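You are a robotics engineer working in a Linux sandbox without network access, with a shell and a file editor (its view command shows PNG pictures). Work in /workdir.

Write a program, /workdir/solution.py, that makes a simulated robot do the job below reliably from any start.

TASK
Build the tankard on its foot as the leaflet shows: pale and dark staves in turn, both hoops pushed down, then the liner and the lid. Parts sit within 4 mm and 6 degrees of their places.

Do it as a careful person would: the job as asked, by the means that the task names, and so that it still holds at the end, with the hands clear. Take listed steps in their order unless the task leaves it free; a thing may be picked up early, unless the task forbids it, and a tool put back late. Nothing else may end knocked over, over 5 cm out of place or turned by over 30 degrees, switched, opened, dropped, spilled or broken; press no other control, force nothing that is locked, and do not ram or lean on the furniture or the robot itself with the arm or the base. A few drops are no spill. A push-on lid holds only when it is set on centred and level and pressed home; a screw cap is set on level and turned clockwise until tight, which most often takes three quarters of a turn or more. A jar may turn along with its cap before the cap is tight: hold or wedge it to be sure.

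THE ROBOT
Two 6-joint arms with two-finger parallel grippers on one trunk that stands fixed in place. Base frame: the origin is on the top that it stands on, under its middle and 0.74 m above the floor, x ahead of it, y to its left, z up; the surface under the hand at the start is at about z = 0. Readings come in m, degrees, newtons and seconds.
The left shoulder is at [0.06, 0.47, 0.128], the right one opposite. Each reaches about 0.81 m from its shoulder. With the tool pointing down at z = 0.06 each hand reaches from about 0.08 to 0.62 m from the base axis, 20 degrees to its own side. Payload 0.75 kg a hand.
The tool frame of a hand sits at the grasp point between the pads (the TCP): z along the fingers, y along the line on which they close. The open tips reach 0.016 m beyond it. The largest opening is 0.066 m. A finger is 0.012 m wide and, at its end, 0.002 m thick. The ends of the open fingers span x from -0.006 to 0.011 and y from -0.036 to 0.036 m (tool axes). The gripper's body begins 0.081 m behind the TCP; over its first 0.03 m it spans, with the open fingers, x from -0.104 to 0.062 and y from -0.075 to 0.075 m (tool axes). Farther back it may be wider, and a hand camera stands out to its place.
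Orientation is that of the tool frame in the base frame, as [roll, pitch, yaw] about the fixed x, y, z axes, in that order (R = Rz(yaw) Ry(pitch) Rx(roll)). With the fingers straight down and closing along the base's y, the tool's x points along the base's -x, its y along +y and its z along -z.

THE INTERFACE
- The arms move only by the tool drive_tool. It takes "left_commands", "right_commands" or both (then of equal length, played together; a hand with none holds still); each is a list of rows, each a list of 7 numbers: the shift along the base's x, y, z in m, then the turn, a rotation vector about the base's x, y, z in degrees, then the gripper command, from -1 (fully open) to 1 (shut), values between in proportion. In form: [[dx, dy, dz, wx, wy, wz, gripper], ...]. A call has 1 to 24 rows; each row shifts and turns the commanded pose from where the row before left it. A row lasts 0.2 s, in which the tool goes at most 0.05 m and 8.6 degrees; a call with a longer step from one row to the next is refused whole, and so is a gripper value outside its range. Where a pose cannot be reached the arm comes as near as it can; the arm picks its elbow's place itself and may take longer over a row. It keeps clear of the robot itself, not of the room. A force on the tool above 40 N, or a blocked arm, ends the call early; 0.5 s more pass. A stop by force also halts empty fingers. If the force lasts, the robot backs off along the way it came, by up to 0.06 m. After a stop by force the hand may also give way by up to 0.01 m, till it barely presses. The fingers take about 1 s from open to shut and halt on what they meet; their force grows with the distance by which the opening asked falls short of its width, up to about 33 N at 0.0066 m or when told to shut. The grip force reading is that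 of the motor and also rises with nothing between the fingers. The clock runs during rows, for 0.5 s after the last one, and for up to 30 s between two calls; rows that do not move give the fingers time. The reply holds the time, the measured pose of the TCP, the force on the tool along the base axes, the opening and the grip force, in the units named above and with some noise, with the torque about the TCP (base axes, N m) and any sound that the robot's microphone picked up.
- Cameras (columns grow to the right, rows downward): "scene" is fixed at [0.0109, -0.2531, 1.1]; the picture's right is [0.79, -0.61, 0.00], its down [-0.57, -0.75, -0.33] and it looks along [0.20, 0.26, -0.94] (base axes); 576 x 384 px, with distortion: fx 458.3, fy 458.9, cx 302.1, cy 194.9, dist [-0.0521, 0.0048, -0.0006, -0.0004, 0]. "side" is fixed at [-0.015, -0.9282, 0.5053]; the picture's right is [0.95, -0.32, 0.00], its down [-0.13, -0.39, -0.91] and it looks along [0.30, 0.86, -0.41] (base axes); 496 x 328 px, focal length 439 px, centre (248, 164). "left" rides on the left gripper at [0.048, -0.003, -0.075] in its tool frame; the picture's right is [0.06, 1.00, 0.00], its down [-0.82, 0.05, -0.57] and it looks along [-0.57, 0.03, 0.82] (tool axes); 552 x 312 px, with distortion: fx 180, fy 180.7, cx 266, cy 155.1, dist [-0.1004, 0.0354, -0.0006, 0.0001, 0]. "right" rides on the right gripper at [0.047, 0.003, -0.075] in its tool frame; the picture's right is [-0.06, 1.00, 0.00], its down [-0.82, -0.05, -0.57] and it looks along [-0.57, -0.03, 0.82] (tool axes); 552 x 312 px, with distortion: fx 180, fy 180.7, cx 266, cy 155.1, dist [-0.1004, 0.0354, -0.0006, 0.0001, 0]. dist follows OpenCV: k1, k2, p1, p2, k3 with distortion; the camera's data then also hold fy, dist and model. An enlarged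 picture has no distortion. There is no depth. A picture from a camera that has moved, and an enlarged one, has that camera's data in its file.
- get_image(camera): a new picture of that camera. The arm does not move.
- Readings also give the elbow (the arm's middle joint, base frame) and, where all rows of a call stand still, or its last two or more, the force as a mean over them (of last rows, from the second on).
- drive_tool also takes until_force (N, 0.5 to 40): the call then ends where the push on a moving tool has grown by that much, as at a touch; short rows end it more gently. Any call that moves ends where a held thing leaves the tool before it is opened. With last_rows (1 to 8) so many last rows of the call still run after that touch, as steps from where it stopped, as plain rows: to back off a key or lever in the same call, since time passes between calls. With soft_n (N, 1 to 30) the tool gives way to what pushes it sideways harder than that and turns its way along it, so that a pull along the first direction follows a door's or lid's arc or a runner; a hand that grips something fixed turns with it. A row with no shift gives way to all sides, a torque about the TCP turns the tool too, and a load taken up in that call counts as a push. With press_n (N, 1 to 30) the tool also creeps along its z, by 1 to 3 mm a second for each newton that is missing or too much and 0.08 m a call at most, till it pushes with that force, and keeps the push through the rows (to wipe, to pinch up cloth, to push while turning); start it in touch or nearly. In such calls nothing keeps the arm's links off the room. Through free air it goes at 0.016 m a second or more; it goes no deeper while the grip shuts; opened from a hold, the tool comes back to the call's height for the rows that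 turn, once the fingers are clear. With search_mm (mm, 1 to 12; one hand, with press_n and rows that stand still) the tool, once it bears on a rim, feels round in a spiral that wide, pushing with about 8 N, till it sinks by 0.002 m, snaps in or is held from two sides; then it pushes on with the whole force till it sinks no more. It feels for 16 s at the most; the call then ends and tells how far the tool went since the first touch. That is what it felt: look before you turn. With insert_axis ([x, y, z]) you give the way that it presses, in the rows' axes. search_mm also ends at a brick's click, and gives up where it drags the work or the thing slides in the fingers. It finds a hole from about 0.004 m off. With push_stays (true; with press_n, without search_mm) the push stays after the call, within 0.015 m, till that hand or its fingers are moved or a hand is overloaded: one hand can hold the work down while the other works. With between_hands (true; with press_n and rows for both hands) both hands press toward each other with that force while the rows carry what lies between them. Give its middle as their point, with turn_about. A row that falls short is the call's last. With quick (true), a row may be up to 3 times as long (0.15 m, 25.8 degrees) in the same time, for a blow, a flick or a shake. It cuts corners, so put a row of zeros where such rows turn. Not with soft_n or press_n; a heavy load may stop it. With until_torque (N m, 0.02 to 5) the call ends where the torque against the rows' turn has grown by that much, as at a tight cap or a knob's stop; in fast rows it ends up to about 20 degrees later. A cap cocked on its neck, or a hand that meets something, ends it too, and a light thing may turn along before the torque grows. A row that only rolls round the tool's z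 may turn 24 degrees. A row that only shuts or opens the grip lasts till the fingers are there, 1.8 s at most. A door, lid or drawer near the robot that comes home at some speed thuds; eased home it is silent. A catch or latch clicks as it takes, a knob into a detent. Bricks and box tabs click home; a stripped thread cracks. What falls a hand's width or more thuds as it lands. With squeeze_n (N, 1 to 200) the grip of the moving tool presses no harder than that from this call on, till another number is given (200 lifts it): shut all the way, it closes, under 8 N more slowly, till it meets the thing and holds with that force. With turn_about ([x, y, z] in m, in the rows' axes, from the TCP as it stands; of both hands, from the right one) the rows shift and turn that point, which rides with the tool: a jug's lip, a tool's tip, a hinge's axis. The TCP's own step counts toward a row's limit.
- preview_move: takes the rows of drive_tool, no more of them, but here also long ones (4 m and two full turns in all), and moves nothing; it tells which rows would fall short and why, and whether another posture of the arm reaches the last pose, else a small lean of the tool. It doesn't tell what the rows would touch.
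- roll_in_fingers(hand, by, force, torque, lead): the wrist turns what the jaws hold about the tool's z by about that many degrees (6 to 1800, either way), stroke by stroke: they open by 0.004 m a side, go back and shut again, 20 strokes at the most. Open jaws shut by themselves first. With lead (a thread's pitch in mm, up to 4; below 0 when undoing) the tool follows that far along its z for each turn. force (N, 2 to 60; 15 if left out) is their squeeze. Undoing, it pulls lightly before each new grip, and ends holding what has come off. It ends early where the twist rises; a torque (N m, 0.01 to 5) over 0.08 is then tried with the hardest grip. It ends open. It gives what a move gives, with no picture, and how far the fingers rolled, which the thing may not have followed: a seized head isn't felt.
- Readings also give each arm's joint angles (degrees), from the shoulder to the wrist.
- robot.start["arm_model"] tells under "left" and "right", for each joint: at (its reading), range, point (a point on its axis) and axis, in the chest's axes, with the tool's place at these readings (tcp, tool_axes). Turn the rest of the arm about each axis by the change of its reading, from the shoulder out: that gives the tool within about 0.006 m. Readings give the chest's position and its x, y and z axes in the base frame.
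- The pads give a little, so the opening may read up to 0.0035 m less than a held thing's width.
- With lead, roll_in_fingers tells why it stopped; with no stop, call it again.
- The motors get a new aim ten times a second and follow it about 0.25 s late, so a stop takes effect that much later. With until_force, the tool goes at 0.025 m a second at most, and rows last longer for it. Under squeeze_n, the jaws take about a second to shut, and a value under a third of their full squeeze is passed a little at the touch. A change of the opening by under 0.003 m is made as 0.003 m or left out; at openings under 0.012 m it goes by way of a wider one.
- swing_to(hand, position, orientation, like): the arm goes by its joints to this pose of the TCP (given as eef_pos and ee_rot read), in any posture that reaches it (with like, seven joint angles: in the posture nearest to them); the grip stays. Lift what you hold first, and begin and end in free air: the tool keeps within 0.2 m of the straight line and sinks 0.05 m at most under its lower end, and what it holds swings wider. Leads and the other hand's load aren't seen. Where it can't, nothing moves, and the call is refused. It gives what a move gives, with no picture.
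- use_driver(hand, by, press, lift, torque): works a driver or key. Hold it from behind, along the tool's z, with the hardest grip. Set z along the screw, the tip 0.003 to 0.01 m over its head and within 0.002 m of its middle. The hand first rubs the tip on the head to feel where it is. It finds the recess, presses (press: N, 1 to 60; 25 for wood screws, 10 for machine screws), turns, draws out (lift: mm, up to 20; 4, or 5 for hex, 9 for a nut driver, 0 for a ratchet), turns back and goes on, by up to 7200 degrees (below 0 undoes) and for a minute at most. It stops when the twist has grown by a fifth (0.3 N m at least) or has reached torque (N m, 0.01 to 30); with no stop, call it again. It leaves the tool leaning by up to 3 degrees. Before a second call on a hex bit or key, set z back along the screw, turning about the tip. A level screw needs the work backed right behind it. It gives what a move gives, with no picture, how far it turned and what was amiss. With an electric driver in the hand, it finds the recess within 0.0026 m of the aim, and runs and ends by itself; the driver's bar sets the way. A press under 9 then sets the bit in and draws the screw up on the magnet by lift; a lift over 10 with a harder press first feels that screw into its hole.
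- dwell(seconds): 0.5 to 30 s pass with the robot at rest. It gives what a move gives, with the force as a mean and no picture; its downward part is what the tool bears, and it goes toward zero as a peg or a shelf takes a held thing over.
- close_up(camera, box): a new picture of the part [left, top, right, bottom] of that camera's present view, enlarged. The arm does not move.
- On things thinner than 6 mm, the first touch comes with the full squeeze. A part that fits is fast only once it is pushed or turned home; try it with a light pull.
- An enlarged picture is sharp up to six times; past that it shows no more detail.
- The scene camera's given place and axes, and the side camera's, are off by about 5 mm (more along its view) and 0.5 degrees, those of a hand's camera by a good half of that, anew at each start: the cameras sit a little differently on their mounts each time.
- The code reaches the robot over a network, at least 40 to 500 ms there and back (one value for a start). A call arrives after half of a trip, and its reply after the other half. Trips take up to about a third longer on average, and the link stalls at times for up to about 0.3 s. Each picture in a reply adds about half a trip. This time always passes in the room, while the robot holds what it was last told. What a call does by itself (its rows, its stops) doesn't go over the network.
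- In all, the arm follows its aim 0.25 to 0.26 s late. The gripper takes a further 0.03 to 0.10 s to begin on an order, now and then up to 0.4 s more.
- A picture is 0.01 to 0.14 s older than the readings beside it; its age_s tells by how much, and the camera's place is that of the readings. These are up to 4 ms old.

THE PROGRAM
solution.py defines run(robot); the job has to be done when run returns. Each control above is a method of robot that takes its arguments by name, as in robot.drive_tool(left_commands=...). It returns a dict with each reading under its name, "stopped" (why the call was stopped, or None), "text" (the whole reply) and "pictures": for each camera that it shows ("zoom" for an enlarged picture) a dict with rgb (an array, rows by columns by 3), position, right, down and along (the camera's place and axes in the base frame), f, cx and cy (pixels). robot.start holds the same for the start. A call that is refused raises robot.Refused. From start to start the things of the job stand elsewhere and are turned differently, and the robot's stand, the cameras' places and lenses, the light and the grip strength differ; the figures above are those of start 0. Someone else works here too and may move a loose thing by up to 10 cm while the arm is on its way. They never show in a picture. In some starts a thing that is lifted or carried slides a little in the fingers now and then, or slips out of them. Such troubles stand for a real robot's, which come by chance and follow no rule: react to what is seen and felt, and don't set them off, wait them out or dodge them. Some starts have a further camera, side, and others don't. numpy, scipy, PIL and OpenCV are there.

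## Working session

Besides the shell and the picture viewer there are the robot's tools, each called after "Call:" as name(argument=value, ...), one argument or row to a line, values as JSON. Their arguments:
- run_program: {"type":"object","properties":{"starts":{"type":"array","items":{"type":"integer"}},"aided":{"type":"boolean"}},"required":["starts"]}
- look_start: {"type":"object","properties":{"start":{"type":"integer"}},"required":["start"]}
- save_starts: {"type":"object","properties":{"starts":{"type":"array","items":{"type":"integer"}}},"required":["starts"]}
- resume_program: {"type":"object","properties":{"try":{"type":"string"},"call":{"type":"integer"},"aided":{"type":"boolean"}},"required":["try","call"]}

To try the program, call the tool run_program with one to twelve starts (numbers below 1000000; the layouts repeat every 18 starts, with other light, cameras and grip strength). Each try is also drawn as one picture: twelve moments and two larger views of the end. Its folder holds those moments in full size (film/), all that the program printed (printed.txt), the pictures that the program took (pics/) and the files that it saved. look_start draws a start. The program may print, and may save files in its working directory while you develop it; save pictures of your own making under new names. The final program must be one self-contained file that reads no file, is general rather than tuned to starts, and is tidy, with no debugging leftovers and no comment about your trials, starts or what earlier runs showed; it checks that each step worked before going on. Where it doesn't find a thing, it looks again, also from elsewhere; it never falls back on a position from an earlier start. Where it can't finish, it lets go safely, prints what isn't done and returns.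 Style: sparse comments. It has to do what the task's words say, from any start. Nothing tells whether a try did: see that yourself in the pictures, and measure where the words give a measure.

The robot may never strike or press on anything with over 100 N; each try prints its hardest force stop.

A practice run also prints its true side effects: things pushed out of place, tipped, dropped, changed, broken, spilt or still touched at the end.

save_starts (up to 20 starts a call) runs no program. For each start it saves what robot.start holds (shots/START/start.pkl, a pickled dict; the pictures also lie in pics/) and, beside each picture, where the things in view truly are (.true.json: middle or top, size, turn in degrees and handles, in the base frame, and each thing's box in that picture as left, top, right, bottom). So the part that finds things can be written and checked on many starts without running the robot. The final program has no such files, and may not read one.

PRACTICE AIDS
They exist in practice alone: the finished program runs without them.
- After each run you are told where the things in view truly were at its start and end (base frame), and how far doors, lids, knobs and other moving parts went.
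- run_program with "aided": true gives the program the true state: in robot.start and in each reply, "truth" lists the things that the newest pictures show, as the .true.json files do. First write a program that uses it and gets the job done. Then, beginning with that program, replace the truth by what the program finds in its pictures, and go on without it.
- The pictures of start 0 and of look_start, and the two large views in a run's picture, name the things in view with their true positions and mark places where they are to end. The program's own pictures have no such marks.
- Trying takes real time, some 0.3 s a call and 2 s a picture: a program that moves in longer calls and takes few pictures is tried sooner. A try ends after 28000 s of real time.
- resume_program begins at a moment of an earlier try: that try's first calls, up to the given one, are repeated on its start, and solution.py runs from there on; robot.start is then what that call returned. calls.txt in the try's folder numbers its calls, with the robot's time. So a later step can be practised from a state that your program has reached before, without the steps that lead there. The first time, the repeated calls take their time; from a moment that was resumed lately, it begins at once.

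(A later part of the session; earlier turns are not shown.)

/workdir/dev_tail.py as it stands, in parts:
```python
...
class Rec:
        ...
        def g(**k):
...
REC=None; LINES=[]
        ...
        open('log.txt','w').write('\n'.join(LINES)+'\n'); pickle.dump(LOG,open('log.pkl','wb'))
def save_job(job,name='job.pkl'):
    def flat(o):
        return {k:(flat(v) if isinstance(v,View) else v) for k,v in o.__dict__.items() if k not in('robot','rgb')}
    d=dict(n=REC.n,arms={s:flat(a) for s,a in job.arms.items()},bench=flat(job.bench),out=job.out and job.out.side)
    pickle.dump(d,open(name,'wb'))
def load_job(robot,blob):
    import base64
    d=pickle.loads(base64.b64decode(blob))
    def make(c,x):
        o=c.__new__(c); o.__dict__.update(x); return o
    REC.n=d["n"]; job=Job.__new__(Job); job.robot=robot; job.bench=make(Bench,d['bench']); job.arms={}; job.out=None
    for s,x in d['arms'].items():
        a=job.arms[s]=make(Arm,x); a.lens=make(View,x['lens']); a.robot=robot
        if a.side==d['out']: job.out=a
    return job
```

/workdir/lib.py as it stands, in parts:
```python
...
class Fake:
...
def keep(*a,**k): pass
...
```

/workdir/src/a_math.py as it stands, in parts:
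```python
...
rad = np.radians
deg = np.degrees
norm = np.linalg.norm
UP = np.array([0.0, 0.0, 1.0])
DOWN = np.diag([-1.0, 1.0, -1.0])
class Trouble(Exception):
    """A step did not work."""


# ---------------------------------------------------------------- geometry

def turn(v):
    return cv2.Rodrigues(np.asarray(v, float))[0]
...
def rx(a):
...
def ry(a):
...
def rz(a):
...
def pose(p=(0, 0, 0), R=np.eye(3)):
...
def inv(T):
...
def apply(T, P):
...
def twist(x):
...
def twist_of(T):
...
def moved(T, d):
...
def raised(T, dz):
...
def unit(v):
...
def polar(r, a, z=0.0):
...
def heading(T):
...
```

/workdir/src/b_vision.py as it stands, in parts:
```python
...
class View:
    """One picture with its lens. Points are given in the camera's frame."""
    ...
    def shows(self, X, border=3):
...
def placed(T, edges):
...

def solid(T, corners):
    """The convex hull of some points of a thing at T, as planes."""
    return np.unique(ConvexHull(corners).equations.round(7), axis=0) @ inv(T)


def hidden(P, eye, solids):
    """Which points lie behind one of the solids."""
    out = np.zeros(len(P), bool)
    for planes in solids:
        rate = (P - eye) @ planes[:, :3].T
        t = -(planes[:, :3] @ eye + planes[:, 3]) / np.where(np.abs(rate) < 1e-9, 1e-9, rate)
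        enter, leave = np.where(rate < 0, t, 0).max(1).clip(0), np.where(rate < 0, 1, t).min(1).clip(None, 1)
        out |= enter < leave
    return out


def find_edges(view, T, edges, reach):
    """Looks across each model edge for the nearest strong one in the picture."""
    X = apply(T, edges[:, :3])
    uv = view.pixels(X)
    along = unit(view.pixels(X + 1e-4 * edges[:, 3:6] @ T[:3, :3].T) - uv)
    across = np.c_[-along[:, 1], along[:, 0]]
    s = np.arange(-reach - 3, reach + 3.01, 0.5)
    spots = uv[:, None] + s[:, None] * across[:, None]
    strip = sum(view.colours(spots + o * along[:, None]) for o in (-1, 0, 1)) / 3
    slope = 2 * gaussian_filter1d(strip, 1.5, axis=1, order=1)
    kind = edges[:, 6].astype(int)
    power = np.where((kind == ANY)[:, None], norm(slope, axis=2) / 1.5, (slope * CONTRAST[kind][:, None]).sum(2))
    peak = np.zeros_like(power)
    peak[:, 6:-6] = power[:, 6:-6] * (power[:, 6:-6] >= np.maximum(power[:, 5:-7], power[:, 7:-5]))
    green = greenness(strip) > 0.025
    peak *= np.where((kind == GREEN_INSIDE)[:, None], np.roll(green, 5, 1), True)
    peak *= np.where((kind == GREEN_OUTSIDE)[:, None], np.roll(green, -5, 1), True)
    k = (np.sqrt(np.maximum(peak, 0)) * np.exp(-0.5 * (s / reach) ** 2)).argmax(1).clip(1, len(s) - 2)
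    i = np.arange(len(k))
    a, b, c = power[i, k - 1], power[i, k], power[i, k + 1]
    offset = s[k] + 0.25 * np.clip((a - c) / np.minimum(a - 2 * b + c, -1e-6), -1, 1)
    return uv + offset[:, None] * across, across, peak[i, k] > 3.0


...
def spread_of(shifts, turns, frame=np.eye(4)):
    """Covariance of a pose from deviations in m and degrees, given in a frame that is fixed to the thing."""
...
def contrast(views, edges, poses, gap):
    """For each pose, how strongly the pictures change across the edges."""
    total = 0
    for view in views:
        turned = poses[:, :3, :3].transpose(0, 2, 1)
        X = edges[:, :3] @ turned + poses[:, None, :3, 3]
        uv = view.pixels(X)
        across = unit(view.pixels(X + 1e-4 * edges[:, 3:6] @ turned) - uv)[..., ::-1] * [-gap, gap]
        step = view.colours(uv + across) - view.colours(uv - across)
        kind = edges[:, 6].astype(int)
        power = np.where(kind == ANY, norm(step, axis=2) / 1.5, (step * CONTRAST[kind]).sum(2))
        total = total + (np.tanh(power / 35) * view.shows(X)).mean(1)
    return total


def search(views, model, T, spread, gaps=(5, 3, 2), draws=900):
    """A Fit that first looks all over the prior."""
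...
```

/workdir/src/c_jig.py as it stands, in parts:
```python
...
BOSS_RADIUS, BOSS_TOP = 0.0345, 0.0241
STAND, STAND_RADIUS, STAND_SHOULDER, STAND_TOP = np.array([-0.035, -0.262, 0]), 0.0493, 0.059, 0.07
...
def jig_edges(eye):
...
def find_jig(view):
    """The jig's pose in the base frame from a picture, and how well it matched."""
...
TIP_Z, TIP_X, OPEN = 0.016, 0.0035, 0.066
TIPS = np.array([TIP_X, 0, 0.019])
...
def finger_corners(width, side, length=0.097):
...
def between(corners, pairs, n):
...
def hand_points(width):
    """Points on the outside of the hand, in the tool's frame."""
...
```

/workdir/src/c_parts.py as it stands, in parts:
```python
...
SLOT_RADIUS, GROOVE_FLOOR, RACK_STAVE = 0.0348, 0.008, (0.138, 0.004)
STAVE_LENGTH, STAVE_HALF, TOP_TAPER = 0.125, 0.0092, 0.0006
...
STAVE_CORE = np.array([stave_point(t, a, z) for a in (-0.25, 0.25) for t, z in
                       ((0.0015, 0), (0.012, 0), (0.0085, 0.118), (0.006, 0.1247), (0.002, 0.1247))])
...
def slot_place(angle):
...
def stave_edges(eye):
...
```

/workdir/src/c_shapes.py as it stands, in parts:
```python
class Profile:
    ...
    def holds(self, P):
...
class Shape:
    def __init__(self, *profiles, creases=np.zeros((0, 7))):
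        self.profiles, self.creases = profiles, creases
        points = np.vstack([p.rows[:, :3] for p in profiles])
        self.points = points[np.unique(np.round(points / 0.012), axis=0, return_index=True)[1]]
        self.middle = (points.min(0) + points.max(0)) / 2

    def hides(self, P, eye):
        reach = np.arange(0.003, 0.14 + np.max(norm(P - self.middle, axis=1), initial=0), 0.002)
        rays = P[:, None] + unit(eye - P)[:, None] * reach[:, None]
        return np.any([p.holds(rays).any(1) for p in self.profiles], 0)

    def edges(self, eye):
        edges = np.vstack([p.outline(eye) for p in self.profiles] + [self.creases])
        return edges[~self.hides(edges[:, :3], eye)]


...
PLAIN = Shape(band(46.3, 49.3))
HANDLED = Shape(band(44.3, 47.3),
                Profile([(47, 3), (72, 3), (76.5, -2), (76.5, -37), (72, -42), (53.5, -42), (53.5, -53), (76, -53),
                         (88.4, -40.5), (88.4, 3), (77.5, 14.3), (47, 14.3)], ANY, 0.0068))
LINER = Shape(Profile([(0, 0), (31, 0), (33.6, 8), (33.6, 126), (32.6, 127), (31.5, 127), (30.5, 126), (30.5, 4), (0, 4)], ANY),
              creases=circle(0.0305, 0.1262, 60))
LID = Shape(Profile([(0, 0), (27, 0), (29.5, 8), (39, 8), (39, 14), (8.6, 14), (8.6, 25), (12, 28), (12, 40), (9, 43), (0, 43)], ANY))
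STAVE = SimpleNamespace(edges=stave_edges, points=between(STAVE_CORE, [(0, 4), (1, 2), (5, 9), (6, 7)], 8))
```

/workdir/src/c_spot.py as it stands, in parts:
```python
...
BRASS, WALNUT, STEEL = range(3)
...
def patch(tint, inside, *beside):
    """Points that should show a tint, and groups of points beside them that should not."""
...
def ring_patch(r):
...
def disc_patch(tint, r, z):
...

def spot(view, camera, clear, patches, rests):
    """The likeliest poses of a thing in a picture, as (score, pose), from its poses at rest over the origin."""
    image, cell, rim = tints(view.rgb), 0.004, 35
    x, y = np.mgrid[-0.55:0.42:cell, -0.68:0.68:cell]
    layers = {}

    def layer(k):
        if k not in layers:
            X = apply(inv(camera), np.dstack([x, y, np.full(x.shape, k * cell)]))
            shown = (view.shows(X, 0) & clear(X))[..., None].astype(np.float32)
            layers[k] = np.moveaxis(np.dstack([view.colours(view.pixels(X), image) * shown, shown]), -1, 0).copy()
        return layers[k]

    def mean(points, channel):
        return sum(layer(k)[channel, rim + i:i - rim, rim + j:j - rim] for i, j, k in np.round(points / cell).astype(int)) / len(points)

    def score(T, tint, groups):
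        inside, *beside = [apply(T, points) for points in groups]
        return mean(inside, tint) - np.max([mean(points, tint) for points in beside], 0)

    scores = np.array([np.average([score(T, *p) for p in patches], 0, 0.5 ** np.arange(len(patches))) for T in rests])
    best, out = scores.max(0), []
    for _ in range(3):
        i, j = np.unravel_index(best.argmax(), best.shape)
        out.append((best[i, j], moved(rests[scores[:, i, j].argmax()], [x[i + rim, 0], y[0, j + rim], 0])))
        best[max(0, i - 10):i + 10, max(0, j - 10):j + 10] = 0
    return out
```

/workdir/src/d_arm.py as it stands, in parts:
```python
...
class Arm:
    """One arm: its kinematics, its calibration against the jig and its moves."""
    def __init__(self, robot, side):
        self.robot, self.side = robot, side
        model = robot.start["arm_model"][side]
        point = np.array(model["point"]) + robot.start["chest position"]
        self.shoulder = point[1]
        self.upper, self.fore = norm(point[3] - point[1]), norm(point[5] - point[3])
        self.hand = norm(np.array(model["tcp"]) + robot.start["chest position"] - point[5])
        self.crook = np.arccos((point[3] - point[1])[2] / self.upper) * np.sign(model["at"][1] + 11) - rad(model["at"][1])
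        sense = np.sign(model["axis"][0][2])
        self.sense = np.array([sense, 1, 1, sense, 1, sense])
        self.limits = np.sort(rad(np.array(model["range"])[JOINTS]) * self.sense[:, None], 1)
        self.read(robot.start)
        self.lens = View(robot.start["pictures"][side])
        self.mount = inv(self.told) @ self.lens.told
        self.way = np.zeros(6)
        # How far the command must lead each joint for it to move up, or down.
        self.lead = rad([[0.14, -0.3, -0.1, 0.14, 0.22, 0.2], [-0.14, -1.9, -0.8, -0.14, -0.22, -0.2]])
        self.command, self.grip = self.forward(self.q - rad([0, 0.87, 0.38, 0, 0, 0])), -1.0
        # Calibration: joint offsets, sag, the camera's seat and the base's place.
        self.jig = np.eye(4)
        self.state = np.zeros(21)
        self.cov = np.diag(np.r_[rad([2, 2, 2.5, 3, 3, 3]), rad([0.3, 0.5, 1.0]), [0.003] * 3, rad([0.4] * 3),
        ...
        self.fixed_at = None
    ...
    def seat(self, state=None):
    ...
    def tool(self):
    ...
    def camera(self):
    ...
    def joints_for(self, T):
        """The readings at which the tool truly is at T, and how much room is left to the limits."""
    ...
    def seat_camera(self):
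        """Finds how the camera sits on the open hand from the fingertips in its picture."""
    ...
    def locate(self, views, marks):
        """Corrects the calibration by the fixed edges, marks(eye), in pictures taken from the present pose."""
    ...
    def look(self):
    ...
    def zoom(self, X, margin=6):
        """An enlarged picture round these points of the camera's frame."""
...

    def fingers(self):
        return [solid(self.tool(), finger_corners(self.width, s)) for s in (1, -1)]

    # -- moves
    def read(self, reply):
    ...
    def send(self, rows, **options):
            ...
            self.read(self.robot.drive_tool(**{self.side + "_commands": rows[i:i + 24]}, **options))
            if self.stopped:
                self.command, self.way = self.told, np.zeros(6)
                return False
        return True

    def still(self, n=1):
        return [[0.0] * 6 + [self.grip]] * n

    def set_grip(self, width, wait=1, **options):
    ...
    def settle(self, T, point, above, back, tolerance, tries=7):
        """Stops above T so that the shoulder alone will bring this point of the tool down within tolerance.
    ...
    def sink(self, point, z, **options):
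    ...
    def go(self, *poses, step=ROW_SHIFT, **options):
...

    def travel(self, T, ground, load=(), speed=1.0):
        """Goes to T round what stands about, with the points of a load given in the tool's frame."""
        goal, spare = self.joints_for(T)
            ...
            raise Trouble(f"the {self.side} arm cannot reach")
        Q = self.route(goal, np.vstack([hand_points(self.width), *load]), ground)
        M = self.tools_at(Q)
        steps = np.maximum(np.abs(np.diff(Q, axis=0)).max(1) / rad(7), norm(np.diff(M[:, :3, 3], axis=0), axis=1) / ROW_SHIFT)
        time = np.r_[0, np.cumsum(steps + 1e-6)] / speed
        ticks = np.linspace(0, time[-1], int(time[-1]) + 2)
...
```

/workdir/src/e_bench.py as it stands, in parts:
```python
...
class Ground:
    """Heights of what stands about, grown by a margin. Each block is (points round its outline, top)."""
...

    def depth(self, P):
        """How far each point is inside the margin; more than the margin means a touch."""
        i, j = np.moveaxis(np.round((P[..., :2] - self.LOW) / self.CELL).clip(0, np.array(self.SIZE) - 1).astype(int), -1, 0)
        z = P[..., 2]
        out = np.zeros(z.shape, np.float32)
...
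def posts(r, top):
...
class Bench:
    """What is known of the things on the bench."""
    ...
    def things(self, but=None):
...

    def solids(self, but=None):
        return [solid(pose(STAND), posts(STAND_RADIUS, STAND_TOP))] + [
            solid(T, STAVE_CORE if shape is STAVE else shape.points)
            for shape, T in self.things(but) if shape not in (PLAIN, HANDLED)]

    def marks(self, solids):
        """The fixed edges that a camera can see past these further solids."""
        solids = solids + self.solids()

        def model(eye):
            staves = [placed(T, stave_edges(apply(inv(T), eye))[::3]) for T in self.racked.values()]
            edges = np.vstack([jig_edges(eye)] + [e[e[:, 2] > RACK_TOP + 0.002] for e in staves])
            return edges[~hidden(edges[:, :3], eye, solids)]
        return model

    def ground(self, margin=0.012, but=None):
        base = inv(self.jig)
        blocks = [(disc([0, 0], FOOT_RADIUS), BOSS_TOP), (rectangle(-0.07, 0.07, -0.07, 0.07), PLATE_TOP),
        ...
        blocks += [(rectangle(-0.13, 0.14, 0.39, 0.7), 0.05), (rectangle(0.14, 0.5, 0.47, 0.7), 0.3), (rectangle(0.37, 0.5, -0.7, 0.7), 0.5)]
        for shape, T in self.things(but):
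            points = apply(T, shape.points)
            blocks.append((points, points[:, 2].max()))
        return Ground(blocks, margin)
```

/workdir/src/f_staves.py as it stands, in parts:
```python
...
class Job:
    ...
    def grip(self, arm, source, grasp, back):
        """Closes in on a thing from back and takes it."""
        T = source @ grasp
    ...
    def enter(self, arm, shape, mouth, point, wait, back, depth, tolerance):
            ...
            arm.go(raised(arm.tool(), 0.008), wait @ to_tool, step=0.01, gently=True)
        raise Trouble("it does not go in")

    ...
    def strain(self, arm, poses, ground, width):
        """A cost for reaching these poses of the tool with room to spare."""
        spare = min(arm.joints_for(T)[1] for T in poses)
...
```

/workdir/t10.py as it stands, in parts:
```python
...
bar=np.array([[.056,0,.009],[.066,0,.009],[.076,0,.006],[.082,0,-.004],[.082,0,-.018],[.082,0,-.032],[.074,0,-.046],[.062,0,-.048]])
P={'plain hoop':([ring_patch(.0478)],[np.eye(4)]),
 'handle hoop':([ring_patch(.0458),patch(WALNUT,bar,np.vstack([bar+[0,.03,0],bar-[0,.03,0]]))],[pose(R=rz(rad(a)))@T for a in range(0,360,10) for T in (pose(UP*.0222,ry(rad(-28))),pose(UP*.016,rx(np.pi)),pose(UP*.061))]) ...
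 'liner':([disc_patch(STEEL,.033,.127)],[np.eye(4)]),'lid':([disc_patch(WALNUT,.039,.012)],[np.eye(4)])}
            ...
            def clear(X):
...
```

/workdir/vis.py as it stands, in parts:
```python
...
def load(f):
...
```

```bash
cd /workdir && cp -r src src_old && python3 - <<'E'
def sub(f,a,b,n=1):
    s=open(f).read(); assert s.count(a)>=1,(f,a); open(f,'w').write(s.replace(a,b))
sub('src/a_math.py','''    """A step did not work."""
''','''    """A step did not work."""


class Lost(Trouble):
    """A thing is not where it was thought to be."""
''')
s=open('src/b_vision.py').read()
i=s.index('def solid('); j=s.index('def find_edges')
s=s[:i]+'''def solid(T, corners):
    """The convex hull of some points of a thing at T, as a test of which points it hides from an eye."""
    planes = np.unique(ConvexHull(corners).equations.round(7), axis=0) @ inv(T)

    def hides(P, eye):
        rate = (P - eye) @ planes[:, :3].T
        t = -(planes[:, :3] @ eye + planes[:, 3]) / np.where(np.abs(rate) < 1e-9, 1e-9, rate)
        return np.where(rate < 0, t, 0).max(1).clip(0) < np.where(rate < 0, 1, t).min(1).clip(None, 1)
    return hides


def unhidden(edges, eye, solids, T=np.eye(4)):
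    """Those edges of a thing at T that lie behind none of the solids."""
    for hides in solids:
        edges = edges[~hides(apply(T, edges[:, :3]), apply(T, eye))]
    return edges


'''+s[j:]
s+='''

def fuse(fits, spread):
    """One step from the prior pose that suits fits from several cameras, none of them trusted too far."""
    prior, floor = np.linalg.inv(spread), spread_of(0.0005, 0.5)
    info, pull = prior, np.zeros(6)
    for fit in fits:
        soften = np.linalg.inv(9 * np.eye(6) + fit.info @ floor)
        info, pull = info + soften @ fit.info, pull + soften @ (fit.info + prior) @ fit.x
    return twist(np.linalg.solve(info, pull))
'''
open('src/b_vision.py','w').write(s)
sub('src/c_shapes.py','''    def edges(self, eye):
        edges = np.vstack([p.outline''','''    def solid(self, T):
        return lambda P, eye: self.hides(apply(inv(T), P), apply(inv(T), eye))

    def edges(self, eye):
        edges = np.vstack([p.outline''')
sub('src/c_shapes.py','''        reach = np.arange(0.003, 0.14 + np.max(norm(P - self.middle, axis=1), initial=0), 0.002)
        rays = P[:, None] + unit(eye - P)[:, None] * reach[:, None]
        return np.any([p.holds(rays).any(1) for p in self.profiles], 0)
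''','''        way = unit(eye - P)
        nearest = ((self.middle - P) * way).sum(1, keepdims=True)
        near = norm(P + nearest * way - self.middle, axis=1) < self.size
        reach = (nearest[near] + np.arange(-self.size, self.size, 0.002)).clip(0.003)
        out = np.zeros(len(P), bool)
        out[near] = np.any([p.holds(P[near, None] + way[near, None] * reach[..., None]).any(1) for p in self.profiles], 0)
        return out
''')
sub('src/c_shapes.py','''        self.middle = (points.min(0) + points.max(0)) / 2
''','''        self.middle = (points.min(0) + points.max(0)) / 2
        self.size = norm(points - self.middle, axis=1).max()
''')
sub('src/c_shapes.py','''STAVE = SimpleNamespace(edges=stave_edges, points=between(STAVE_CORE, [(0, 4), (1, 2), (5, 9), (6, 7)], 8))''',
'''STAVE = SimpleNamespace(edges=stave_edges, solid=lambda T: solid(T, STAVE_CORE),
                        points=between(STAVE_CORE, [(0, 4), (1, 2), (5, 9), (6, 7)], 8))''')
s=open('src/c_spot.py').read()
s=s.replace('def spot(view, camera, clear, patches, rests):','def spot(view, camera, clear, free, patches, rests):')
s=s.replace('''    """The likeliest poses of a thing in a picture, as (score, pose), from its poses at rest over the origin."""''',
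'''    """The likeliest poses of a thing, from its poses at rest over the origin.

    clear tells which points of the camera's frame are not hidden, free where on the bench it may lie.
    """''')
i=s.index('        return mean(inside, tint)')
s=s[:i]+'''        return (mean(inside, tint) - np.max([mean(points, tint) for points in beside], 0)).clip(0) ** (1 / len(patches))

    places = np.dstack([x, y, 0 * x])[rim:-rim, rim:-rim]
    scores = np.array([np.prod([score(T, *p) for p in patches], 0) for T in rests])
    best, out = scores.max(0) * free(places), []
    while best.max() > 0.2 and len(out) < 2:
        i, j = np.unravel_index(best.argmax(), best.shape)
        out.append(moved(rests[scores[:, i, j].argmax()], places[i, j]))
        best[max(0, i - 10):i + 10, max(0, j - 10):j + 10] = 0
    return out
'''
open('src/c_spot.py','w').write(s)

# arm
sub('src/d_arm.py','''        self.robot, self.side = robot, side
''','''        self.robot, self.side, self.sign = robot, side, 1 if side == "left" else -1
        # The shape in the fingers, its pose in the tool's frame, and the opening at which it was gripped.
        self.load, self.held, self.gripped = None, None, 0.0
''')
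sub('src/d_arm.py','''    def fingers(self):
        return [solid(self.tool(), finger_corners(self.width, s)) for s in (1, -1)]
''','''    def clear(self, X):
        """Which points of the camera's frame lie ahead of the fingers or between them."""
        x, y, z = np.moveaxis(X @ self.seat()[:3, :3].T, -1, 0)
        return (x > -0.52 * z) | (np.abs(y) < 5 * self.width * z)

    def solids(self, but=None):
        fingers = [solid(self.tool(), finger_corners(self.width, s)) for s in (1, -1)]
        return fingers + ([self.load.solid(self.tool() @ self.held)] if self.load not in (None, but) else [])

    def points(self):
        """Points on the hand and its load, in the tool's frame."""
        return np.vstack([hand_points(self.width)] + ([apply(self.held, self.load.points)] if self.load else []))
''')
sub('src/d_arm.py','''            if self.stopped:
                self.command, self.way = self.told, np.zeros(6)
                return False
''','''            if self.stopped:
                self.command, self.way = self.told, np.zeros(6)
            if self.load and self.grip == 1 and self.width < 0.4 * self.gripped:
                self.load = None
                raise Lost("it slipped out of the fingers")
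            if self.stopped:
                return False
''')
sub('src/d_arm.py','''    def travel(self, T, ground, load=(), speed=1.0):
        """Goes to T round what stands about, with the points of a load given in the tool's frame."""''','''    def travel(self, T, ground):
        """Goes to T round what stands about."""''')
sub('src/d_arm.py','np.vstack([hand_points(self.width), *load]), ground)','self.points(), ground)')
sub('src/d_arm.py','np.cumsum(steps + 1e-6)] / speed','np.cumsum(steps + 1e-6)] / (0.7 if self.load else 1)')

# bench
s=open('src/e_bench.py').read()
i=s.index('    def solids('); j=s.index('        base = inv(self.jig)')
s=s[:i]+'''    def solids(self, but=None):
        return [solid(pose(STAND), posts(STAND_RADIUS - 0.006, STAND_TOP))] + [shape.solid(T) for shape, T in self.things(but)]

    def marks(self, solids):
        """The fixed edges that a camera can see past these further solids."""
        solids = solids + self.solids()
        staves = self.racked or (self.standing if len(self.standing) == 12 else {})

        def model(eye):
            edges = [placed(T, stave_edges(apply(inv(T), eye))[::3]) for T in staves.values()]
            return unhidden(np.vstack([jig_edges(eye)] + [e[e[:, 2] > BOSS_TOP] for e in edges]), eye, solids)
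        return model

    def ground(self, margin, but=None, more=()):
'''+s[j:]
s=s.replace('''        for shape, T in self.things(but):
            points = apply(T, shape.points)
            blocks.append((points, points[:, 2].max()))
        return Ground(blocks, margin)''','''        things = [apply(T, shape.points) for shape, T in self.things(but)]
        return Ground(blocks + [(points, points[:, 2].max()) for points in (*things, *more)], margin)''')
s=s.replace('''    def depth(self, P):
        """How far each point is inside the margin; more than the margin means a touch."""
        i, j = np.moveaxis(np.round((P[..., :2] - self.LOW) / self.CELL).clip(0, np.array(self.SIZE) - 1).astype(int), -1, 0)
''','''    def cells(self, P):
        return tuple(np.moveaxis(np.round((P[..., :2] - self.LOW) / self.CELL).clip(0, np.array(self.SIZE) - 1).astype(int), -1, 0))

    def depth(self, P):
        """How far each point is inside the margin; more than the margin means a touch."""
        i, j = self.cells(P)
''')
open('src/e_bench.py','w').write(s)
E
cat > src/c_task.py <<'E'


# ------------------------------------------------- how the parts are handled

def pinch(middle, depth, azimuth, tilt):
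    """The tool with its shut tips some depth past a point. Its camera is on the side of azimuth, and it leans that way."""
    R = rz(rad(azimuth + 180)) @ DOWN @ ry(-rad(tilt))
    return pose(middle + depth * R[:, 2] - R @ TIPS, R)


def wall_grasps(radius, top, bite, most, places=(0,)):
    return [(tilt, pinch(polar(radius, rad(a), top), bite / np.cos(rad(tilt)), a + azimuth, tilt))
            for a in places for azimuth in (90, -90) for tilt in range(0, most + 1, 5)]


def headings(step, *poses):
    return [pose(R=rz(rad(a))) @ T for a in range(0, 360, step) for T in poses]


STAVE_TOP = GROOVE_FLOOR + STAVE_LENGTH
LINER_TOP = BOSS_TOP + 0.127
HANDLE_BAR = np.array([[56, 0, 9], [66, 0, 9], [76, 0, 6], [82, 0, -4], [82, 0, -18], [82, 0, -32], [74, 0, -46], [62, 0, -48]]) / 1000
ROUND = headings(15, np.eye(4))

# For each part: how it looks and may lie, its grasps with their costs, the turns that leave it the same,
# the opening before a grasp and the width in it, its place, and the height at which it enters.
PARTS = {
    "plain hoop": SimpleNamespace(
        shape=PLAIN, patches=[ring_patch(0.0478)], rests=[np.eye(4)], side=1, inner=0.0463,
        grasps=wall_grasps(0.0478, 0.016, 0.007, 30), same=ROUND, opening=0.028, width=0.003,
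        home=pose(UP * (GROOVE_FLOOR + 0.036)), mouth=STAVE_TOP),
    "handle hoop": SimpleNamespace(
        shape=HANDLED, side=-1, inner=0.0443,
        patches=[ring_patch(0.0458), patch(WALNUT, HANDLE_BAR, np.vstack([HANDLE_BAR + [0, y, 0] for y in (-0.03, 0.03)]))],
        rests=headings(10, pose(UP * 0.0222, ry(rad(-28))), pose(UP * 0.016, rx(np.pi)), pose(UP * 0.061)),
        grasps=wall_grasps(0.0458, 0.016, 0.006, 30, range(45, 316, 15)), same=[np.eye(4)], opening=0.028, width=0.003,
        home=pose(UP * (GROOVE_FLOOR + 0.096), rz(rad(-90))), mouth=STAVE_TOP),
    "liner": SimpleNamespace(
        shape=LINER, patches=[disc_patch(STEEL, 0.033, 0.127)], rests=[np.eye(4)], side=1,
        grasps=wall_grasps(0.032, 0.127, 0.012, 45), same=ROUND, opening=0.026, width=0.003,
        home=pose(UP * BOSS_TOP), mouth=STAVE_TOP),
    "lid": SimpleNamespace(
        shape=LID, patches=[disc_patch(WALNUT, 0.039, 0.012)], rests=[np.eye(4)], side=-1,
        grasps=[(tilt, pinch([0, 0, 0.034], 0.009, 0, tilt)) for tilt in range(0, 36, 5)], same=ROUND, opening=0.05, width=0.023,
        home=pose(UP * (LINER_TOP - 0.008)), mouth=LINER_TOP),
}
E
rm src/f_staves.py
cat > src/f_job.py <<'E'


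# ----------------------------------------------------------------- the job

STAVE_FOOT = np.array([0.0065, 0.0, 0.0])
# The far half first. The row grows at both ends.
ORDER = (30, 60, 90, 0, 330, 300, 270, 240, 210, 180, 120, 150)
# Poses of the left hand, mirrored for the right: x, y, z, yaw and tilt.
CALIBRATION_VIEWS = ((-0.06, 0.13, 0.21, 0, 0), (-0.03, 0.1, 0.2, -60, 0), (-0.1, 0.1, 0.19, -10, 20),
                     (-0.02, 0.06, 0.17, -130, 5), (-0.04, 0.02, 0.16, -50, 25))
SEARCH_VIEWS = ((-0.03, 0.35, 0.31, -90, 0), (-0.03, 0.26, 0.31, -90, 5), (-0.2, 0.18, 0.31, -90, 0), (0.07, 0.33, 0.3, -60, 5),
                (-0.18, 0.32, 0.31, -110, 0), (-0.05, 0.2, 0.3, -90, 22), (-0.22, 0.25, 0.31, -20, 0),
                (-0.1, 0.25, 0.31, -20, 0), (0.0, 0.28, 0.3, -10, 10), (0.0, 0.42, 0.31, -80, 0))
# The edge of the shut fingertips that leads when the tool leans.
NIB = TIPS - [0.005, 0, 0]


class Job:
    def __init__(self, robot):
        self.robot = robot
        self.arms = {1: Arm(robot, "left"), -1: Arm(robot, "right")}
        jig, score = find_jig(View(robot.start["pictures"]["scene"]))
        self.bench = Bench(jig)
        for arm in self.arms.values():
            arm.jig = jig

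    # -- getting about

    def other(self, arm):
        return self.arms[-arm.sign]

    def ground(self, arm, margin=0.012, but=None):
        other = self.other(arm)
        return self.bench.ground(margin, but, [apply(other.tool(), other.points())])

    def travel(self, arm, T, margin=0.012):
        arm.travel(T, self.ground(arm, margin))

    def park(self, arm):
        T = pose([-0.1, 0.33 * arm.sign, 0.22], DOWN)
        if norm((arm.tool() - T)[:3, 3]) > 0.04:
            self.travel(arm, T)

    def tour(self, arm, views):
        """Stops at each of these views that the arm can reach."""
        for x, y, z, yaw, tilt in views:
            T = pose([x, y * arm.sign, z], rz(rad(yaw * arm.sign)) @ DOWN @ ry(-rad(tilt)))
            if arm.joints_for(T)[1] > 0:
                self.travel(arm, T, 0.02)
                yield

    def strain(self, arm, poses, ground, width):
        """A cost for reaching these poses of the tool with room to spare."""
        reached = [arm.joints_for(T) for T in poses]
        spare = min(spare for _, spare in reached)
        if spare < 0.002:
            return np.inf
        depth = max(ground.depth(apply(T, hand_points(width))).max() for T in poses)
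        return np.inf if depth > ground.margin else 1000 * max(0.03 - spare, 0) + 4000 * depth + 3 * abs(reached[0][0][5])

    def easiest(self, arm, choices, ground, width, lifts=(0,)):
        """Of some (cost, pose of the tool), the one with the least cost and strain."""
        return min(((cost + self.strain(arm, [raised(T, z) for z in lifts], ground, width), T) for cost, T in choices),
                   key=lambda choice: choice[0])

    def watch(self, arm):
        """Puts the open hand where its camera has the tankard's mouth in view."""
        views = [(abs(azimuth - 140) + 300 * r + abs(tilt - 35), pinch(polar(r, rad(azimuth * arm.sign), z), 0, azimuth * arm.sign, tilt))
                 for azimuth in (95, 110, 125, 140) for r, z in ((0.12, 0.17), (0.15, 0.18), (0.18, 0.2)) for tilt in (35, 45)]
        cost, T = self.easiest(arm, views, self.ground(arm, 0.02), OPEN)
        if cost == np.inf:
            raise Trouble(f"the {arm.side} hand has no room to look from")
        self.travel(arm, T)
        arm.set_grip(OPEN)
        self.fix(arm)

    # -- measuring

    def hands(self, but=None):
        return [solid for arm in self.arms.values() for solid in arm.solids(but)]

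    def fix(self, arm, views=()):
        view = arm.look()
        before = arm.tool()
        fit = arm.locate([view, *views], self.bench.marks(self.hands()))
        note('fix', arm.side, fit and (fit.count, round(fit.share, 2)), twist_of(inv(before) @ arm.tool()) * [1e3, 1e3, 1e3, 57, 57, 57])
        if not self.bench.racked: keep('fix', view, T=inv(arm.camera()), E=self.bench.marks(self.hands())(arm.camera()[:3, 3]), cam=arm.camera())
        return fit

    def calibrate(self):
        for side, arm in self.arms.items():
            arm.seat_camera()
            arm.go(raised(arm.tool(), 0.015), pose([-0.1, 0.33 * side, 0.24], DOWN))
        for arm in self.arms.values():
            self.park(self.other(arm))
            for _ in self.tour(arm, CALIBRATION_VIEWS):
                self.fix(arm)

    def see(self, arm, shape, T, spread, but=None, view=None):
        """Fits a thing that is thought to be at T; the fit, in the camera's frame, also has the picture and the pose found."""
        seen = inv(arm.camera()) @ T
        view = view or arm.zoom(apply(seen, shape.points), 6 + 400 * np.sqrt(spread[2, 2]))
        solids = self.hands(shape) + self.bench.solids(but)

        def model(eye):
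            return unhidden(shape.edges(eye), eye, solids, T)
        fit = search([view], model, seen, spread)
        fit.view, fit.pose = view, arm.camera() @ fit.T
        note('see', arm.side, fit.count, round(fit.share, 2), fit.x * [1e3, 1e3, 1e3, 57, 57, 57])
        keep('see', view, T=fit.T, T0=seen, E=model(inv(fit.T)[:3, 3]), cam=arm.camera())
        return fit

    def see_held(self, arm, watcher=None):
        """Measures how the load sits in the fingers, and where the hand is."""
        T, tips = arm.tool() @ arm.held, inv(arm.held) @ pose(TIPS - [0, 0, 0.005])
        spread = spread_of([0.002, 0.0012, 0.002], [1, 3, 1.5], tips)
        fit = self.see(arm, arm.load, T, spread)
        if fit.share < 0.45:
            fit = self.see(arm, arm.load, T, spread_of([0.005, 0.002, 0.006], [3, 10, 4], tips), view=fit.view)
        if fit.share < 0.35:
            raise Trouble("it is not seen in the fingers")
        arm.held = arm.seat() @ fit.T
        self.fix(arm, [fit.view])
        if watcher:
            T, spread = arm.tool() @ arm.held, spread_of(0.002, 2, tips)
            fits = [self.see(arm, arm.load, T, spread, view=fit.view), self.see(watcher, arm.load, T, spread)]
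            step = fuse([fit for fit in fits if fit.share > 0.4], spread)
            note('fused', twist_of(step) * [1e3, 1e3, 1e3, 57, 57, 57])
            arm.held = arm.held @ step

    # -- handling

    def grip(self, arm, shape, source, grasp, back, width):
        """Closes in on a thing from back and takes it."""
        T = source @ grasp
        arm.go(moved(T, back * 0.009), step=0.015)
        arm.settle(T, TIPS, 0, back * 0.007, 0.001)
        if abs(apply(arm.tool(), TIPS)[2] - apply(T, TIPS)[2]) > 0.002:
            arm.sink(TIPS, apply(T, TIPS)[2])
        opening = arm.width
        arm.set_grip(0, wait=4)
        note('width', arm.width * 1e3, (apply(arm.tool(), TIPS) - apply(T, TIPS)) * 1e3)
        if not 0.4 * width < arm.width < width + 0.004:
            self.let_go(arm, opening)
            raise Lost("the fingers missed it")
        arm.load, arm.held, arm.gripped = shape, inv(arm.tool()) @ source, arm.width

    def enter(self, arm, mouth, point, wait, back, depth, tolerance, watcher=None):
        """Brings the load from its pose wait into an opening at mouth, till its point is some depth down."""
        level = apply(mouth, point)[2]

        def sunk():
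            return level - apply(arm.tool() @ arm.held, point)[2]

        for attempt in range(5):
            self.see_held(arm, watcher)
            lead, to_tool = apply(arm.held, point), inv(arm.held)
            arm.go(moved(mouth, back + UP * 0.008) @ to_tool, step=0.01)
            arm.settle(mouth @ to_tool, lead, 0.007, back, tolerance)
            for push in (0.004, 0.006):
                arm.sink(lead, level - depth - push, rest=2)
                note('entry', (apply(arm.tool() @ arm.held, point) - apply(mouth, point)) * 1e3)
                if sunk() > depth:
                    return
            arm.go(raised(arm.tool(), 0.008), wait @ to_tool, step=0.01, gently=True)
        raise Trouble("it does not go in")

    def lower(self, arm, home, point):
        """Takes the load down to its place; tells how far its point has stayed above."""
        def short():
            return (apply(arm.tool() @ arm.held, point) - apply(home, point))[2]

        arm.go(raised(home, -0.001) @ inv(arm.held), step=0.004, rest=2)
        note('seat', twist_of(inv(home) @ arm.tool() @ arm.held) * [1e3, 1e3, 1e3, 57, 57, 57], arm.force)
        if short() > 0.0015:
            arm.sink(apply(arm.held, point), apply(home, point)[2] - 0.003, rest=2)
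            note('seat', twist_of(inv(home) @ arm.tool() @ arm.held) * [1e3, 1e3, 1e3, 57, 57, 57], arm.force)
        return short()

    def let_go(self, arm, opening):
        arm.load = None
        arm.set_grip(opening, wait=3)
        T = arm.tool()
        arm.go(moved(T, unit(UP - T[:3, 2]) * 0.035), step=0.012, gently=True)
E
cat > src/g_staves.py <<'E'

    # -- the staves

    def stave_grasp(self, arm, source, angle):
        """The cost and the grasp with which this arm takes a stave from source to a slot, or None."""
        slot, choices = slot_place(angle), []
        for side, tilt in itertools.product((1, -1), range(0, 31, 5)):
            crowded = any(T is not source and a == (angle + 30 * side) % 360 for a, T in self.bench.standing.items())
            grasp = pinch([0.0045, 0, STAVE_LENGTH - 0.013], 0.004, 90 * side, tilt)
            spare = min(arm.joints_for(T @ grasp)[1] for T in (source, raised(source, 0.035), slot, raised(slot, 0.03)))
            if spare > 0.003:
                choices.append((tilt + crowded * (tilt + 3) + 1500 * max(0.025 - spare, 0), grasp))
        return min(choices, key=lambda choice: choice[0], default=None)

    def plan_stave(self, angle):
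        """Which stave goes to a slot, and its legs as (arm, slot, grasp). Out of reach, it waits in a free slot."""
        side = 1 if angle % 60 == 0 else -1
        arm, other = self.arms[side], self.arms[-side]
        staves = [(12 * key[1], key, source) for key, source in self.bench.racked.items() if key[0] == side]
        plans = [(found[0] - far, key, [(arm, angle, found[1])])
                 for far, key, source in staves if (found := self.stave_grasp(arm, source, angle))]
        for via in set(ORDER) - set(self.bench.standing) - {angle} if not plans else ():
            second = self.stave_grasp(other, slot_place(via), angle)
            near = sum((via + d) % 360 in self.bench.standing for d in (30, -30))
            plans += [(first[0] + second[0] + 50 * near - far, key, [(arm, via, first[1]), (other, angle, second[1])])
                      for far, key, source in staves if second and (first := self.stave_grasp(arm, source, via))]
        if not plans:
            raise Trouble(f"no stave can be brought to the slot at {angle} degrees")
        return min(plans, key=lambda plan: plan[0])[1:]

    def pick_stave(self, arm, shelf, key, grasp):
        source = shelf[key]
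        back = unit(UP - (source @ grasp)[:3, 2])
        arm.set_grip(0.03)
        self.travel(arm, moved(source @ grasp, back * 0.035))
        self.fix(arm)
        self.grip(arm, STAVE, source, grasp, back, 0.009)
        del shelf[key]
        arm.go(raised(arm.tool(), 0.034), step=0.01, gently=True)

    def place_stave(self, arm, angle):
        slot = slot_place(angle)
        aside = slot[:3, 1] * sum(s for s in (1, -1) if (angle + 30 * s) % 360 not in self.bench.standing)
        away = slot[:3, 0] + aside if aside.any() else 2 * slot[:3, 0]
        mouth = moved(slot, UP * (BOSS_TOP - GROOVE_FLOOR) + aside * 0.0008)
        wait = moved(mouth, UP * 0.016 + away * 0.012)
        self.travel(arm, wait @ inv(arm.held))
        self.enter(arm, mouth, STAVE_FOOT, wait, (UP + away) * 0.004, 0.004, 0.0006)
        self.lower(arm, moved(slot, -aside * 0.0004), STAVE_FOOT)
        self.let_go(arm, 0.024)
        self.see(arm, STAVE, slot, spread_of([0.0005, 0.0015, 0.004], 1.5))
        self.bench.standing[angle] = slot

    def build_staves(self):
        for angle in ORDER:
            key, legs = self.plan_stave(angle)
            note('PLAN', angle, key, [(a.side, v, round(deg(np.arccos(-g[2, 2])))) for a, v, g in legs])
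            shelf = self.bench.racked
            for arm, slot, grasp in legs:
                self.park(self.other(arm))
                self.pick_stave(arm, shelf, key, grasp)
                self.place_stave(arm, slot)
                shelf, key = self.bench.standing, slot
E
cat > src/h_parts.py <<'E'

    # -- the loose parts

    def scan(self, arm):
        """Looks from here for the parts whose places are not known."""
        view, bench = arm.look(), self.bench
        keep('scan', view, cam=arm.camera())
        for name in ("handle hoop", "plain hoop", "liner", "lid"):
            if name in bench.loose or name in bench.fitted:
                continue
            part, ground = PARTS[name], bench.ground(0)

            def free(P):
                return (ground.heights[ground.cells(P)] < 0.015) | (norm(P - STAND, axis=-1) < 0.03)
            for T in spot(view, arm.camera(), arm.clear, free, part.patches, part.rests):
                X = apply(inv(arm.camera()) @ T, part.shape.points)
                if (view.shows(X) & arm.clear(X)).mean() > 0.7:
                    fit = self.see(arm, part.shape, T, spread_of([0.005, 0.005, 0.002], [1.5, 1.5, 6], inv(pose(R=T[:3, :3]))))
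                    note('SPOT', name, T[:3, 3] * 1e3, fit.pose[:3, 3] * 1e3, round(fit.share, 2))
                    if fit.share > 0.5 and fit.count > 40:
                        bench.loose[name] = fit.pose
                        break

    def find(self, name):
        """Looks for a part, and for the others that lie on its side."""
        for side in np.array([1, -1, 1]) * PARTS[name].side:
            arm = self.arms[side]
            if name in self.bench.loose:
                return
            self.park(self.other(arm))
            arm.set_grip(OPEN)
            for k, _ in enumerate(self.tour(arm, SEARCH_VIEWS)):
                self.scan(arm)
                missing = [n for n in PARTS if PARTS[n].side == side and n not in (*self.bench.loose, *self.bench.fitted)]
                if name in self.bench.loose and (not missing or k > 3):
                    return
        raise Trouble(f"the {name} was not found")

    def plan_part(self, name):
        """The arm, the part's pose as the grasp meets it, the grasp, and the part's pose at its place."""
        part, T = PARTS[name], self.bench.loose[name]
        ground, plans = self.bench.ground(0.008, T), []
        for arm, (cost, grasp) in itertools.product(self.arms.values(), part.grasps):
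            lifts = part.mouth - part.home[2, 3] + np.array([0.025, 0])
            there, home = self.easiest(arm, [(0, part.home @ S @ grasp) for S in part.same], ground, part.opening, lifts)
            if there < np.inf:
                here, source = self.easiest(arm, [(0, T @ S @ grasp) for S in part.same], ground, part.opening, (0.04, 0))
                plans.append((cost + here + there + 20 * (arm.sign != part.side), arm, source @ inv(grasp), grasp, home @ inv(grasp)))
        cost, *plan = min(plans, key=lambda plan: plan[0], default=(np.inf,))
        if cost == np.inf:
            raise Trouble(f"the {name} cannot be taken as it lies")
        note('PLAN', name, cost, plan[0].side, deg(np.arccos(-plan[2][2, 2])), deg(heading(plan[1])), (plan[3] @ plan[2])[:2, 3] * 1e3)
        return plan

    def pick_part(self, arm, name, source, grasp):
        part, loose = PARTS[name], self.bench.loose
        back = unit(UP - (source @ grasp)[:3, 2])
        self.park(self.other(arm))
        arm.set_grip(part.opening)
        self.travel(arm, moved(source @ grasp, back * 0.04))
        level = inv(pose(R=source[:3, :3]))
        fit = self.see(arm, part.shape, source, spread_of([0.004, 0.004, 0.002], [1, 1, 3], level), loose[name])
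        del loose[name]
        if fit.share < 0.45:
            raise Lost(f"the {name} has been moved")
        self.grip(arm, part.shape, fit.pose, grasp, back, part.width)
        arm.go(raised(arm.tool(), 0.035), step=0.01, gently=True)

    def place_part(self, arm, name, home):
        part, watcher = PARTS[name], self.other(arm)
        mouth = raised(home, part.mouth - home[2, 3])
        wait = raised(mouth, 0.02)
        self.travel(arm, wait @ inv(arm.held))
        self.watch(watcher)
        self.enter(arm, mouth, np.zeros(3), wait, UP * 0.005, 0.004, 0.0008, watcher)
        if "hoop" not in name:
            self.lower(arm, home, np.zeros(3))
        if name == "lid":
            arm.sink(apply(arm.held, np.zeros(3)), home[2, 3] - 0.01, rest=2)
            arm.sink(apply(arm.held, np.zeros(3)), home[2, 3], rest=1)
        self.let_go(arm, part.width + 0.018)
        self.bench.fitted[name] = mouth
        self.watch(arm)

    def inspect(self, name):
        """Measures with both cameras how a part sits on the tankard; tells whether it is home."""
        part, fitted = PARTS[name], self.bench.fitted
        span = part.mouth - part.home[2, 3] if "hoop" in name else 0.01
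        spread = spread_of([0.0015, 0.0015, 0.004], 3)
        views = [arm.zoom(apply(inv(arm.camera()), np.vstack([apply(raised(part.home, z), part.shape.points) for z in (0, span)])))
                 for arm in self.arms.values()]
        for z in np.arange(0, span + 0.01, 0.012):
            T = raised(part.home, z)
            fits = [self.see(arm, part.shape, T, spread, fitted[name], view) for arm, view in zip(self.arms.values(), views)]
            if min(fit.share for fit in fits) > 0.4 and sum(fit.share for fit in fits) > 1:
                fitted[name] = T @ fuse(fits, spread)
                miss = twist_of(inv(part.home) @ fitted[name])
                note('INSPECT', name, miss * [1e3, 1e3, 1e3, 57, 57, 57])
                return norm(miss[:3]) < 0.0028 and norm(miss[3:]) < rad(4)
        del fitted[name]
        raise Lost(f"the {name} is not on the tankard")

    def push(self, arm, name):
        """Pushes a hoop down with the shut fingertips, as near its highest point as the arm allows."""
        part, T = PARTS[name], self.bench.fitted[name]
        choices = []
        for azimuth, tilt in itertools.product(np.arange(50, 171, 15) * arm.sign, (25, 35)):
            way = polar(1, rad(azimuth))
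            top = apply(T, T[:3, :3].T @ way * (part.inner - 0.001) + UP * 0.016)
            R = pinch(top, 0, azimuth, tilt)[:3, :3]
            if name == "plain hoop" or abs(azimuth + 90) > 20:
                choices.append((tilt - 5000 * top[2], pose(top - R @ NIB, R)))
        cost, P = self.easiest(arm, choices, self.ground(arm, 0.008, T), 0, (0.02,))
        out = unit(P[:3, 3] * [1, 1, 0])
        arm.set_grip(0)
        self.travel(arm, moved(P, out * 0.02 + UP * 0.02))
        self.fix(arm)
        arm.settle(moved(P, out * 0.0015), NIB, 0.01, (out + UP) * 0.005, 0.001)
        arm.go(moved(arm.tool(), -out * 0.0015), gently=True)
        top = apply(P, NIB)[2]
        arm.sink(NIB, max(part.home[2, 3] + 0.016, top - 0.01) - 0.008, rest=2)
        note('PUSH', name, arm.side, cost, (apply(arm.tool(), NIB) - apply(P, NIB)) @ np.c_[out, np.cross(UP, out), UP] * 1e3, arm.force)
        arm.go(moved(raised(arm.tool(), 0.01), out * 0.004), moved(P, out * 0.02 + UP * 0.02), step=0.01, gently=True)
        self.watch(arm)

    def drive_home(self, name):
        self.inspect(name)
        side = -1 if self.bench.fitted[name][1, 2] > 0.02 else 1
        for k in range(8):
            self.push(self.arms[side * (-1) ** k], name)
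            if self.inspect(name):
                return
        raise Trouble(f"the {name} does not go down")

    def fit_part(self, name):
        for attempt in range(5):
            try:
                self.find(name)
                arm, source, grasp, home = self.plan_part(name)
                self.pick_part(arm, name, source, grasp)
                self.place_part(arm, name, home)
                if "hoop" in name:
                    self.drive_home(name)
                elif not self.inspect(name):
                    raise Trouble(f"the {name} does not sit right")
                return
            except Lost as lost:
                note('LOST', str(lost))
        raise Trouble(f"the {name} was lost too often")
E
python3 - <<'E'
s=open('/workdir/dev_tail.py').read()
i=s.index('def save_job')
s=s[:i]+'''def save_job(job,name='job.pkl'):
    def flat(o):
        return {k:(flat(v) if isinstance(v,View) else v) for k,v in o.__dict__.items() if k not in('robot','rgb','load')}
    d=dict(n=REC.n,arms={s:flat(a) for s,a in job.arms.items()},bench=flat(job.bench))
    pickle.dump(d,open(name,'wb'))
def load_job(robot,blob):
    import base64
    d=pickle.loads(base64.b64decode(blob))
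    def make(c,x):
        o=c.__new__(c); o.__dict__.update(x); return o
    REC.n=d["n"]; job=Job.__new__(Job); job.robot=robot; job.bench=make(Bench,{'loose':{},'fitted':{},**d['bench']}); job.arms={}
    for s,x in d['arms'].items():
        a=job.arms[s]=make(Arm,x); a.lens=make(View,x['lens']); a.robot=robot; a.load=None; a.sign=s
    return job
'''
open('/workdir/dev_tail.py','w').write(s)
E
cat >> lib.py <<'E'
import json,time
FOOT={0:(.32,-.04),4:(.32,-.04),17:(.32,-.04),6:(.32,.01),15:(.32,.01),2:(.37,-.04),10:(.37,-.04),14:(.37,-.04),13:(.27,.01),16:(.27,-.04)}
def truth_job(n):
    """job with the staves built and the loose parts at their true places"""
    job=Job(Fake(n)); B=job.bench; f=FOOT.get(n,(.37,.01)); th={}
    B.jig=pose([*f,0])
    for a in job.arms.values(): a.jig=B.jig; a.q=a.joints_for(pose([-0.1,0.33*a.sign,0.22],DOWN))[0]
    B.racked={}; B.standing={a:slot_place(a) for a in ORDER}
    for p in glob.glob(f'/workdir/shots/{n}/pics/*.true.json'):
        for t in json.load(open(p))['things']: th[t['name']]=t
    for name,part in PARTS.items():
        for k,t in th.items():
            if name in k:
                R=rz(rad(t['yaw']))
                if name=='handle hoop': R=R@(ry(rad(-28)) if 20<t['tilt']<40 else rx(np.pi) if t['tilt']>90 else np.eye(3))
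                B.loose[name]=pose(np.array(t['centre'])-[*f,0]-R@part.shape.middle,R)
    return job
E
cat > t11.py <<'E'
exec(open('/workdir/lib.py').read())
out=[]
def note(*a): out.append(f'{a[1][:5]} {a[2]:.0f} {a[3][0]} t{a[4]:.0f} {a[6].round()}')
for n in range(18):
    job=truth_job(n); out.clear(); t0=time.time()
    for name in PARTS:
        if name not in job.bench.loose: out.append(name+' ?'); continue
        try: job.plan_part(name)
        except Trouble as e: out.append('FAIL '+name)
        del job.bench.loose[name]; job.bench.fitted[name]=PARTS[name].home
    print(n,' | '.join(out),f'{time.time()-t0:.0f}s')
E
python3 t11.py
```

```text
0 plain 13 l t10 [14. 46.] | handl 2 r t0 [ 41. -20.] | liner 33 l t30 [23. 22.] | lid 6 r t5 [1. 2.] 2s
1 plain 4 l t0 [-43.  21.] | handl 16 r t10 [-45. -11.] | liner 30 l t30 [-27. -16.] | lid 23 r t20 [-0. -0.] 2s
2 plain 21 l t20 [-46. -12.] | handl 7 r t5 [ 34. -31.] | liner 41 l t35 [-31.  -9.] | lid 12 r t10 [1. 1.] 1s
3 plain 4 l t0 [-9. 47.] | handl 18 r t15 [ 32. -32.] | liner 30 l t30 [-27. -16.] | lid 22 r t20 [-0. -0.] 2s
4 plain 13 l t10 [-42.  23.] | handl 1 r t0 [ 35. -30.] | liner 34 l t30 [23. 22.] | lid 5 r t5 [1. 2.] 2s
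5 plain 4 l t0 [-9. 47.] | handl 75 l t25 [-34. -31.] | liner 30 l t30 [-27. -16.] | lid 26 r t20 [-0. -0.] 2s
6 plain 2 l t0 [-48.  -3.] | handl 14 r t0 [-30. -35.] | liner 22 l t20 [-32.  -1.] | lid 17 r t15 [0. 1.] 2s
7 plain 4 l t0 [-9. 47.] | handl 18 r t15 [ 32. -32.] | liner 30 l t30 [-27. -16.] | lid 22 r t20 [-0. -0.] 1s
8 plain 4 l t0 [-9. 47.] | handl 40 r t0 [-35. -30.] | liner 30 l t30 [-27. -16.] | lid 22 r t20 [-0. -0.] 1s
9 plain 4 l t0 [-36.  31.] | handl 18 r t10 [-45. -11.] | liner 30 l t30 [-27. -16.] | lid 23 r t20 [-0. -0.] 2s
10 plain 21 l t20 [-46. -12.] | handl 26 r t0 [-46.   4.] | liner 41 l t35 [-31.  -9.] | lid 13 r t10 [1. 1.] 2s
11 plain 4 l t0 [-9. 47.] | handl 18 r t15 [ 32. -32.] | liner 30 l t30 [-27. -16.] | lid 23 r t20 [-0. -0.] 2s
12 plain 4 l t0 [-36.  31.] | handl 16 r t15 [ 32. -32.] | liner 30 l t30 [-27. -16.] | lid 23 r t20 [-0. -0.] 1s
13 plain 0 l t0 [-45. -16.] | FAIL handle hoop | liner 16 l t15 [24. 21.] | lid 11 r t10 [1. 1.] 2s
14 plain 21 l t20 [-46. -12.] | handl 26 r t0 [-46.   4.] | liner 41 l t35 [23. 22.] | lid 12 r t10 [1. 1.] 2s
15 plain 1 l t0 [27. 40.] | handl 5 r t0 [-41. -20.] | liner 23 l t20 [-32.  -1.] | lid 15 r t15 [0. 1.] 2s
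16 plain 4 l t0 [ 4. 48.] | handl 6 r t0 [-35. -30.] | liner 29 l t25 [-32.  -1.] | lid 1 r t0 [2. 3.] 3s
17 plain 13 l t10 [14. 46.] | handl 26 r t0 [-43.  15.] | liner 34 l t30 [-31.  -9.] | lid 5 r t5 [1. 2.] 2s
```

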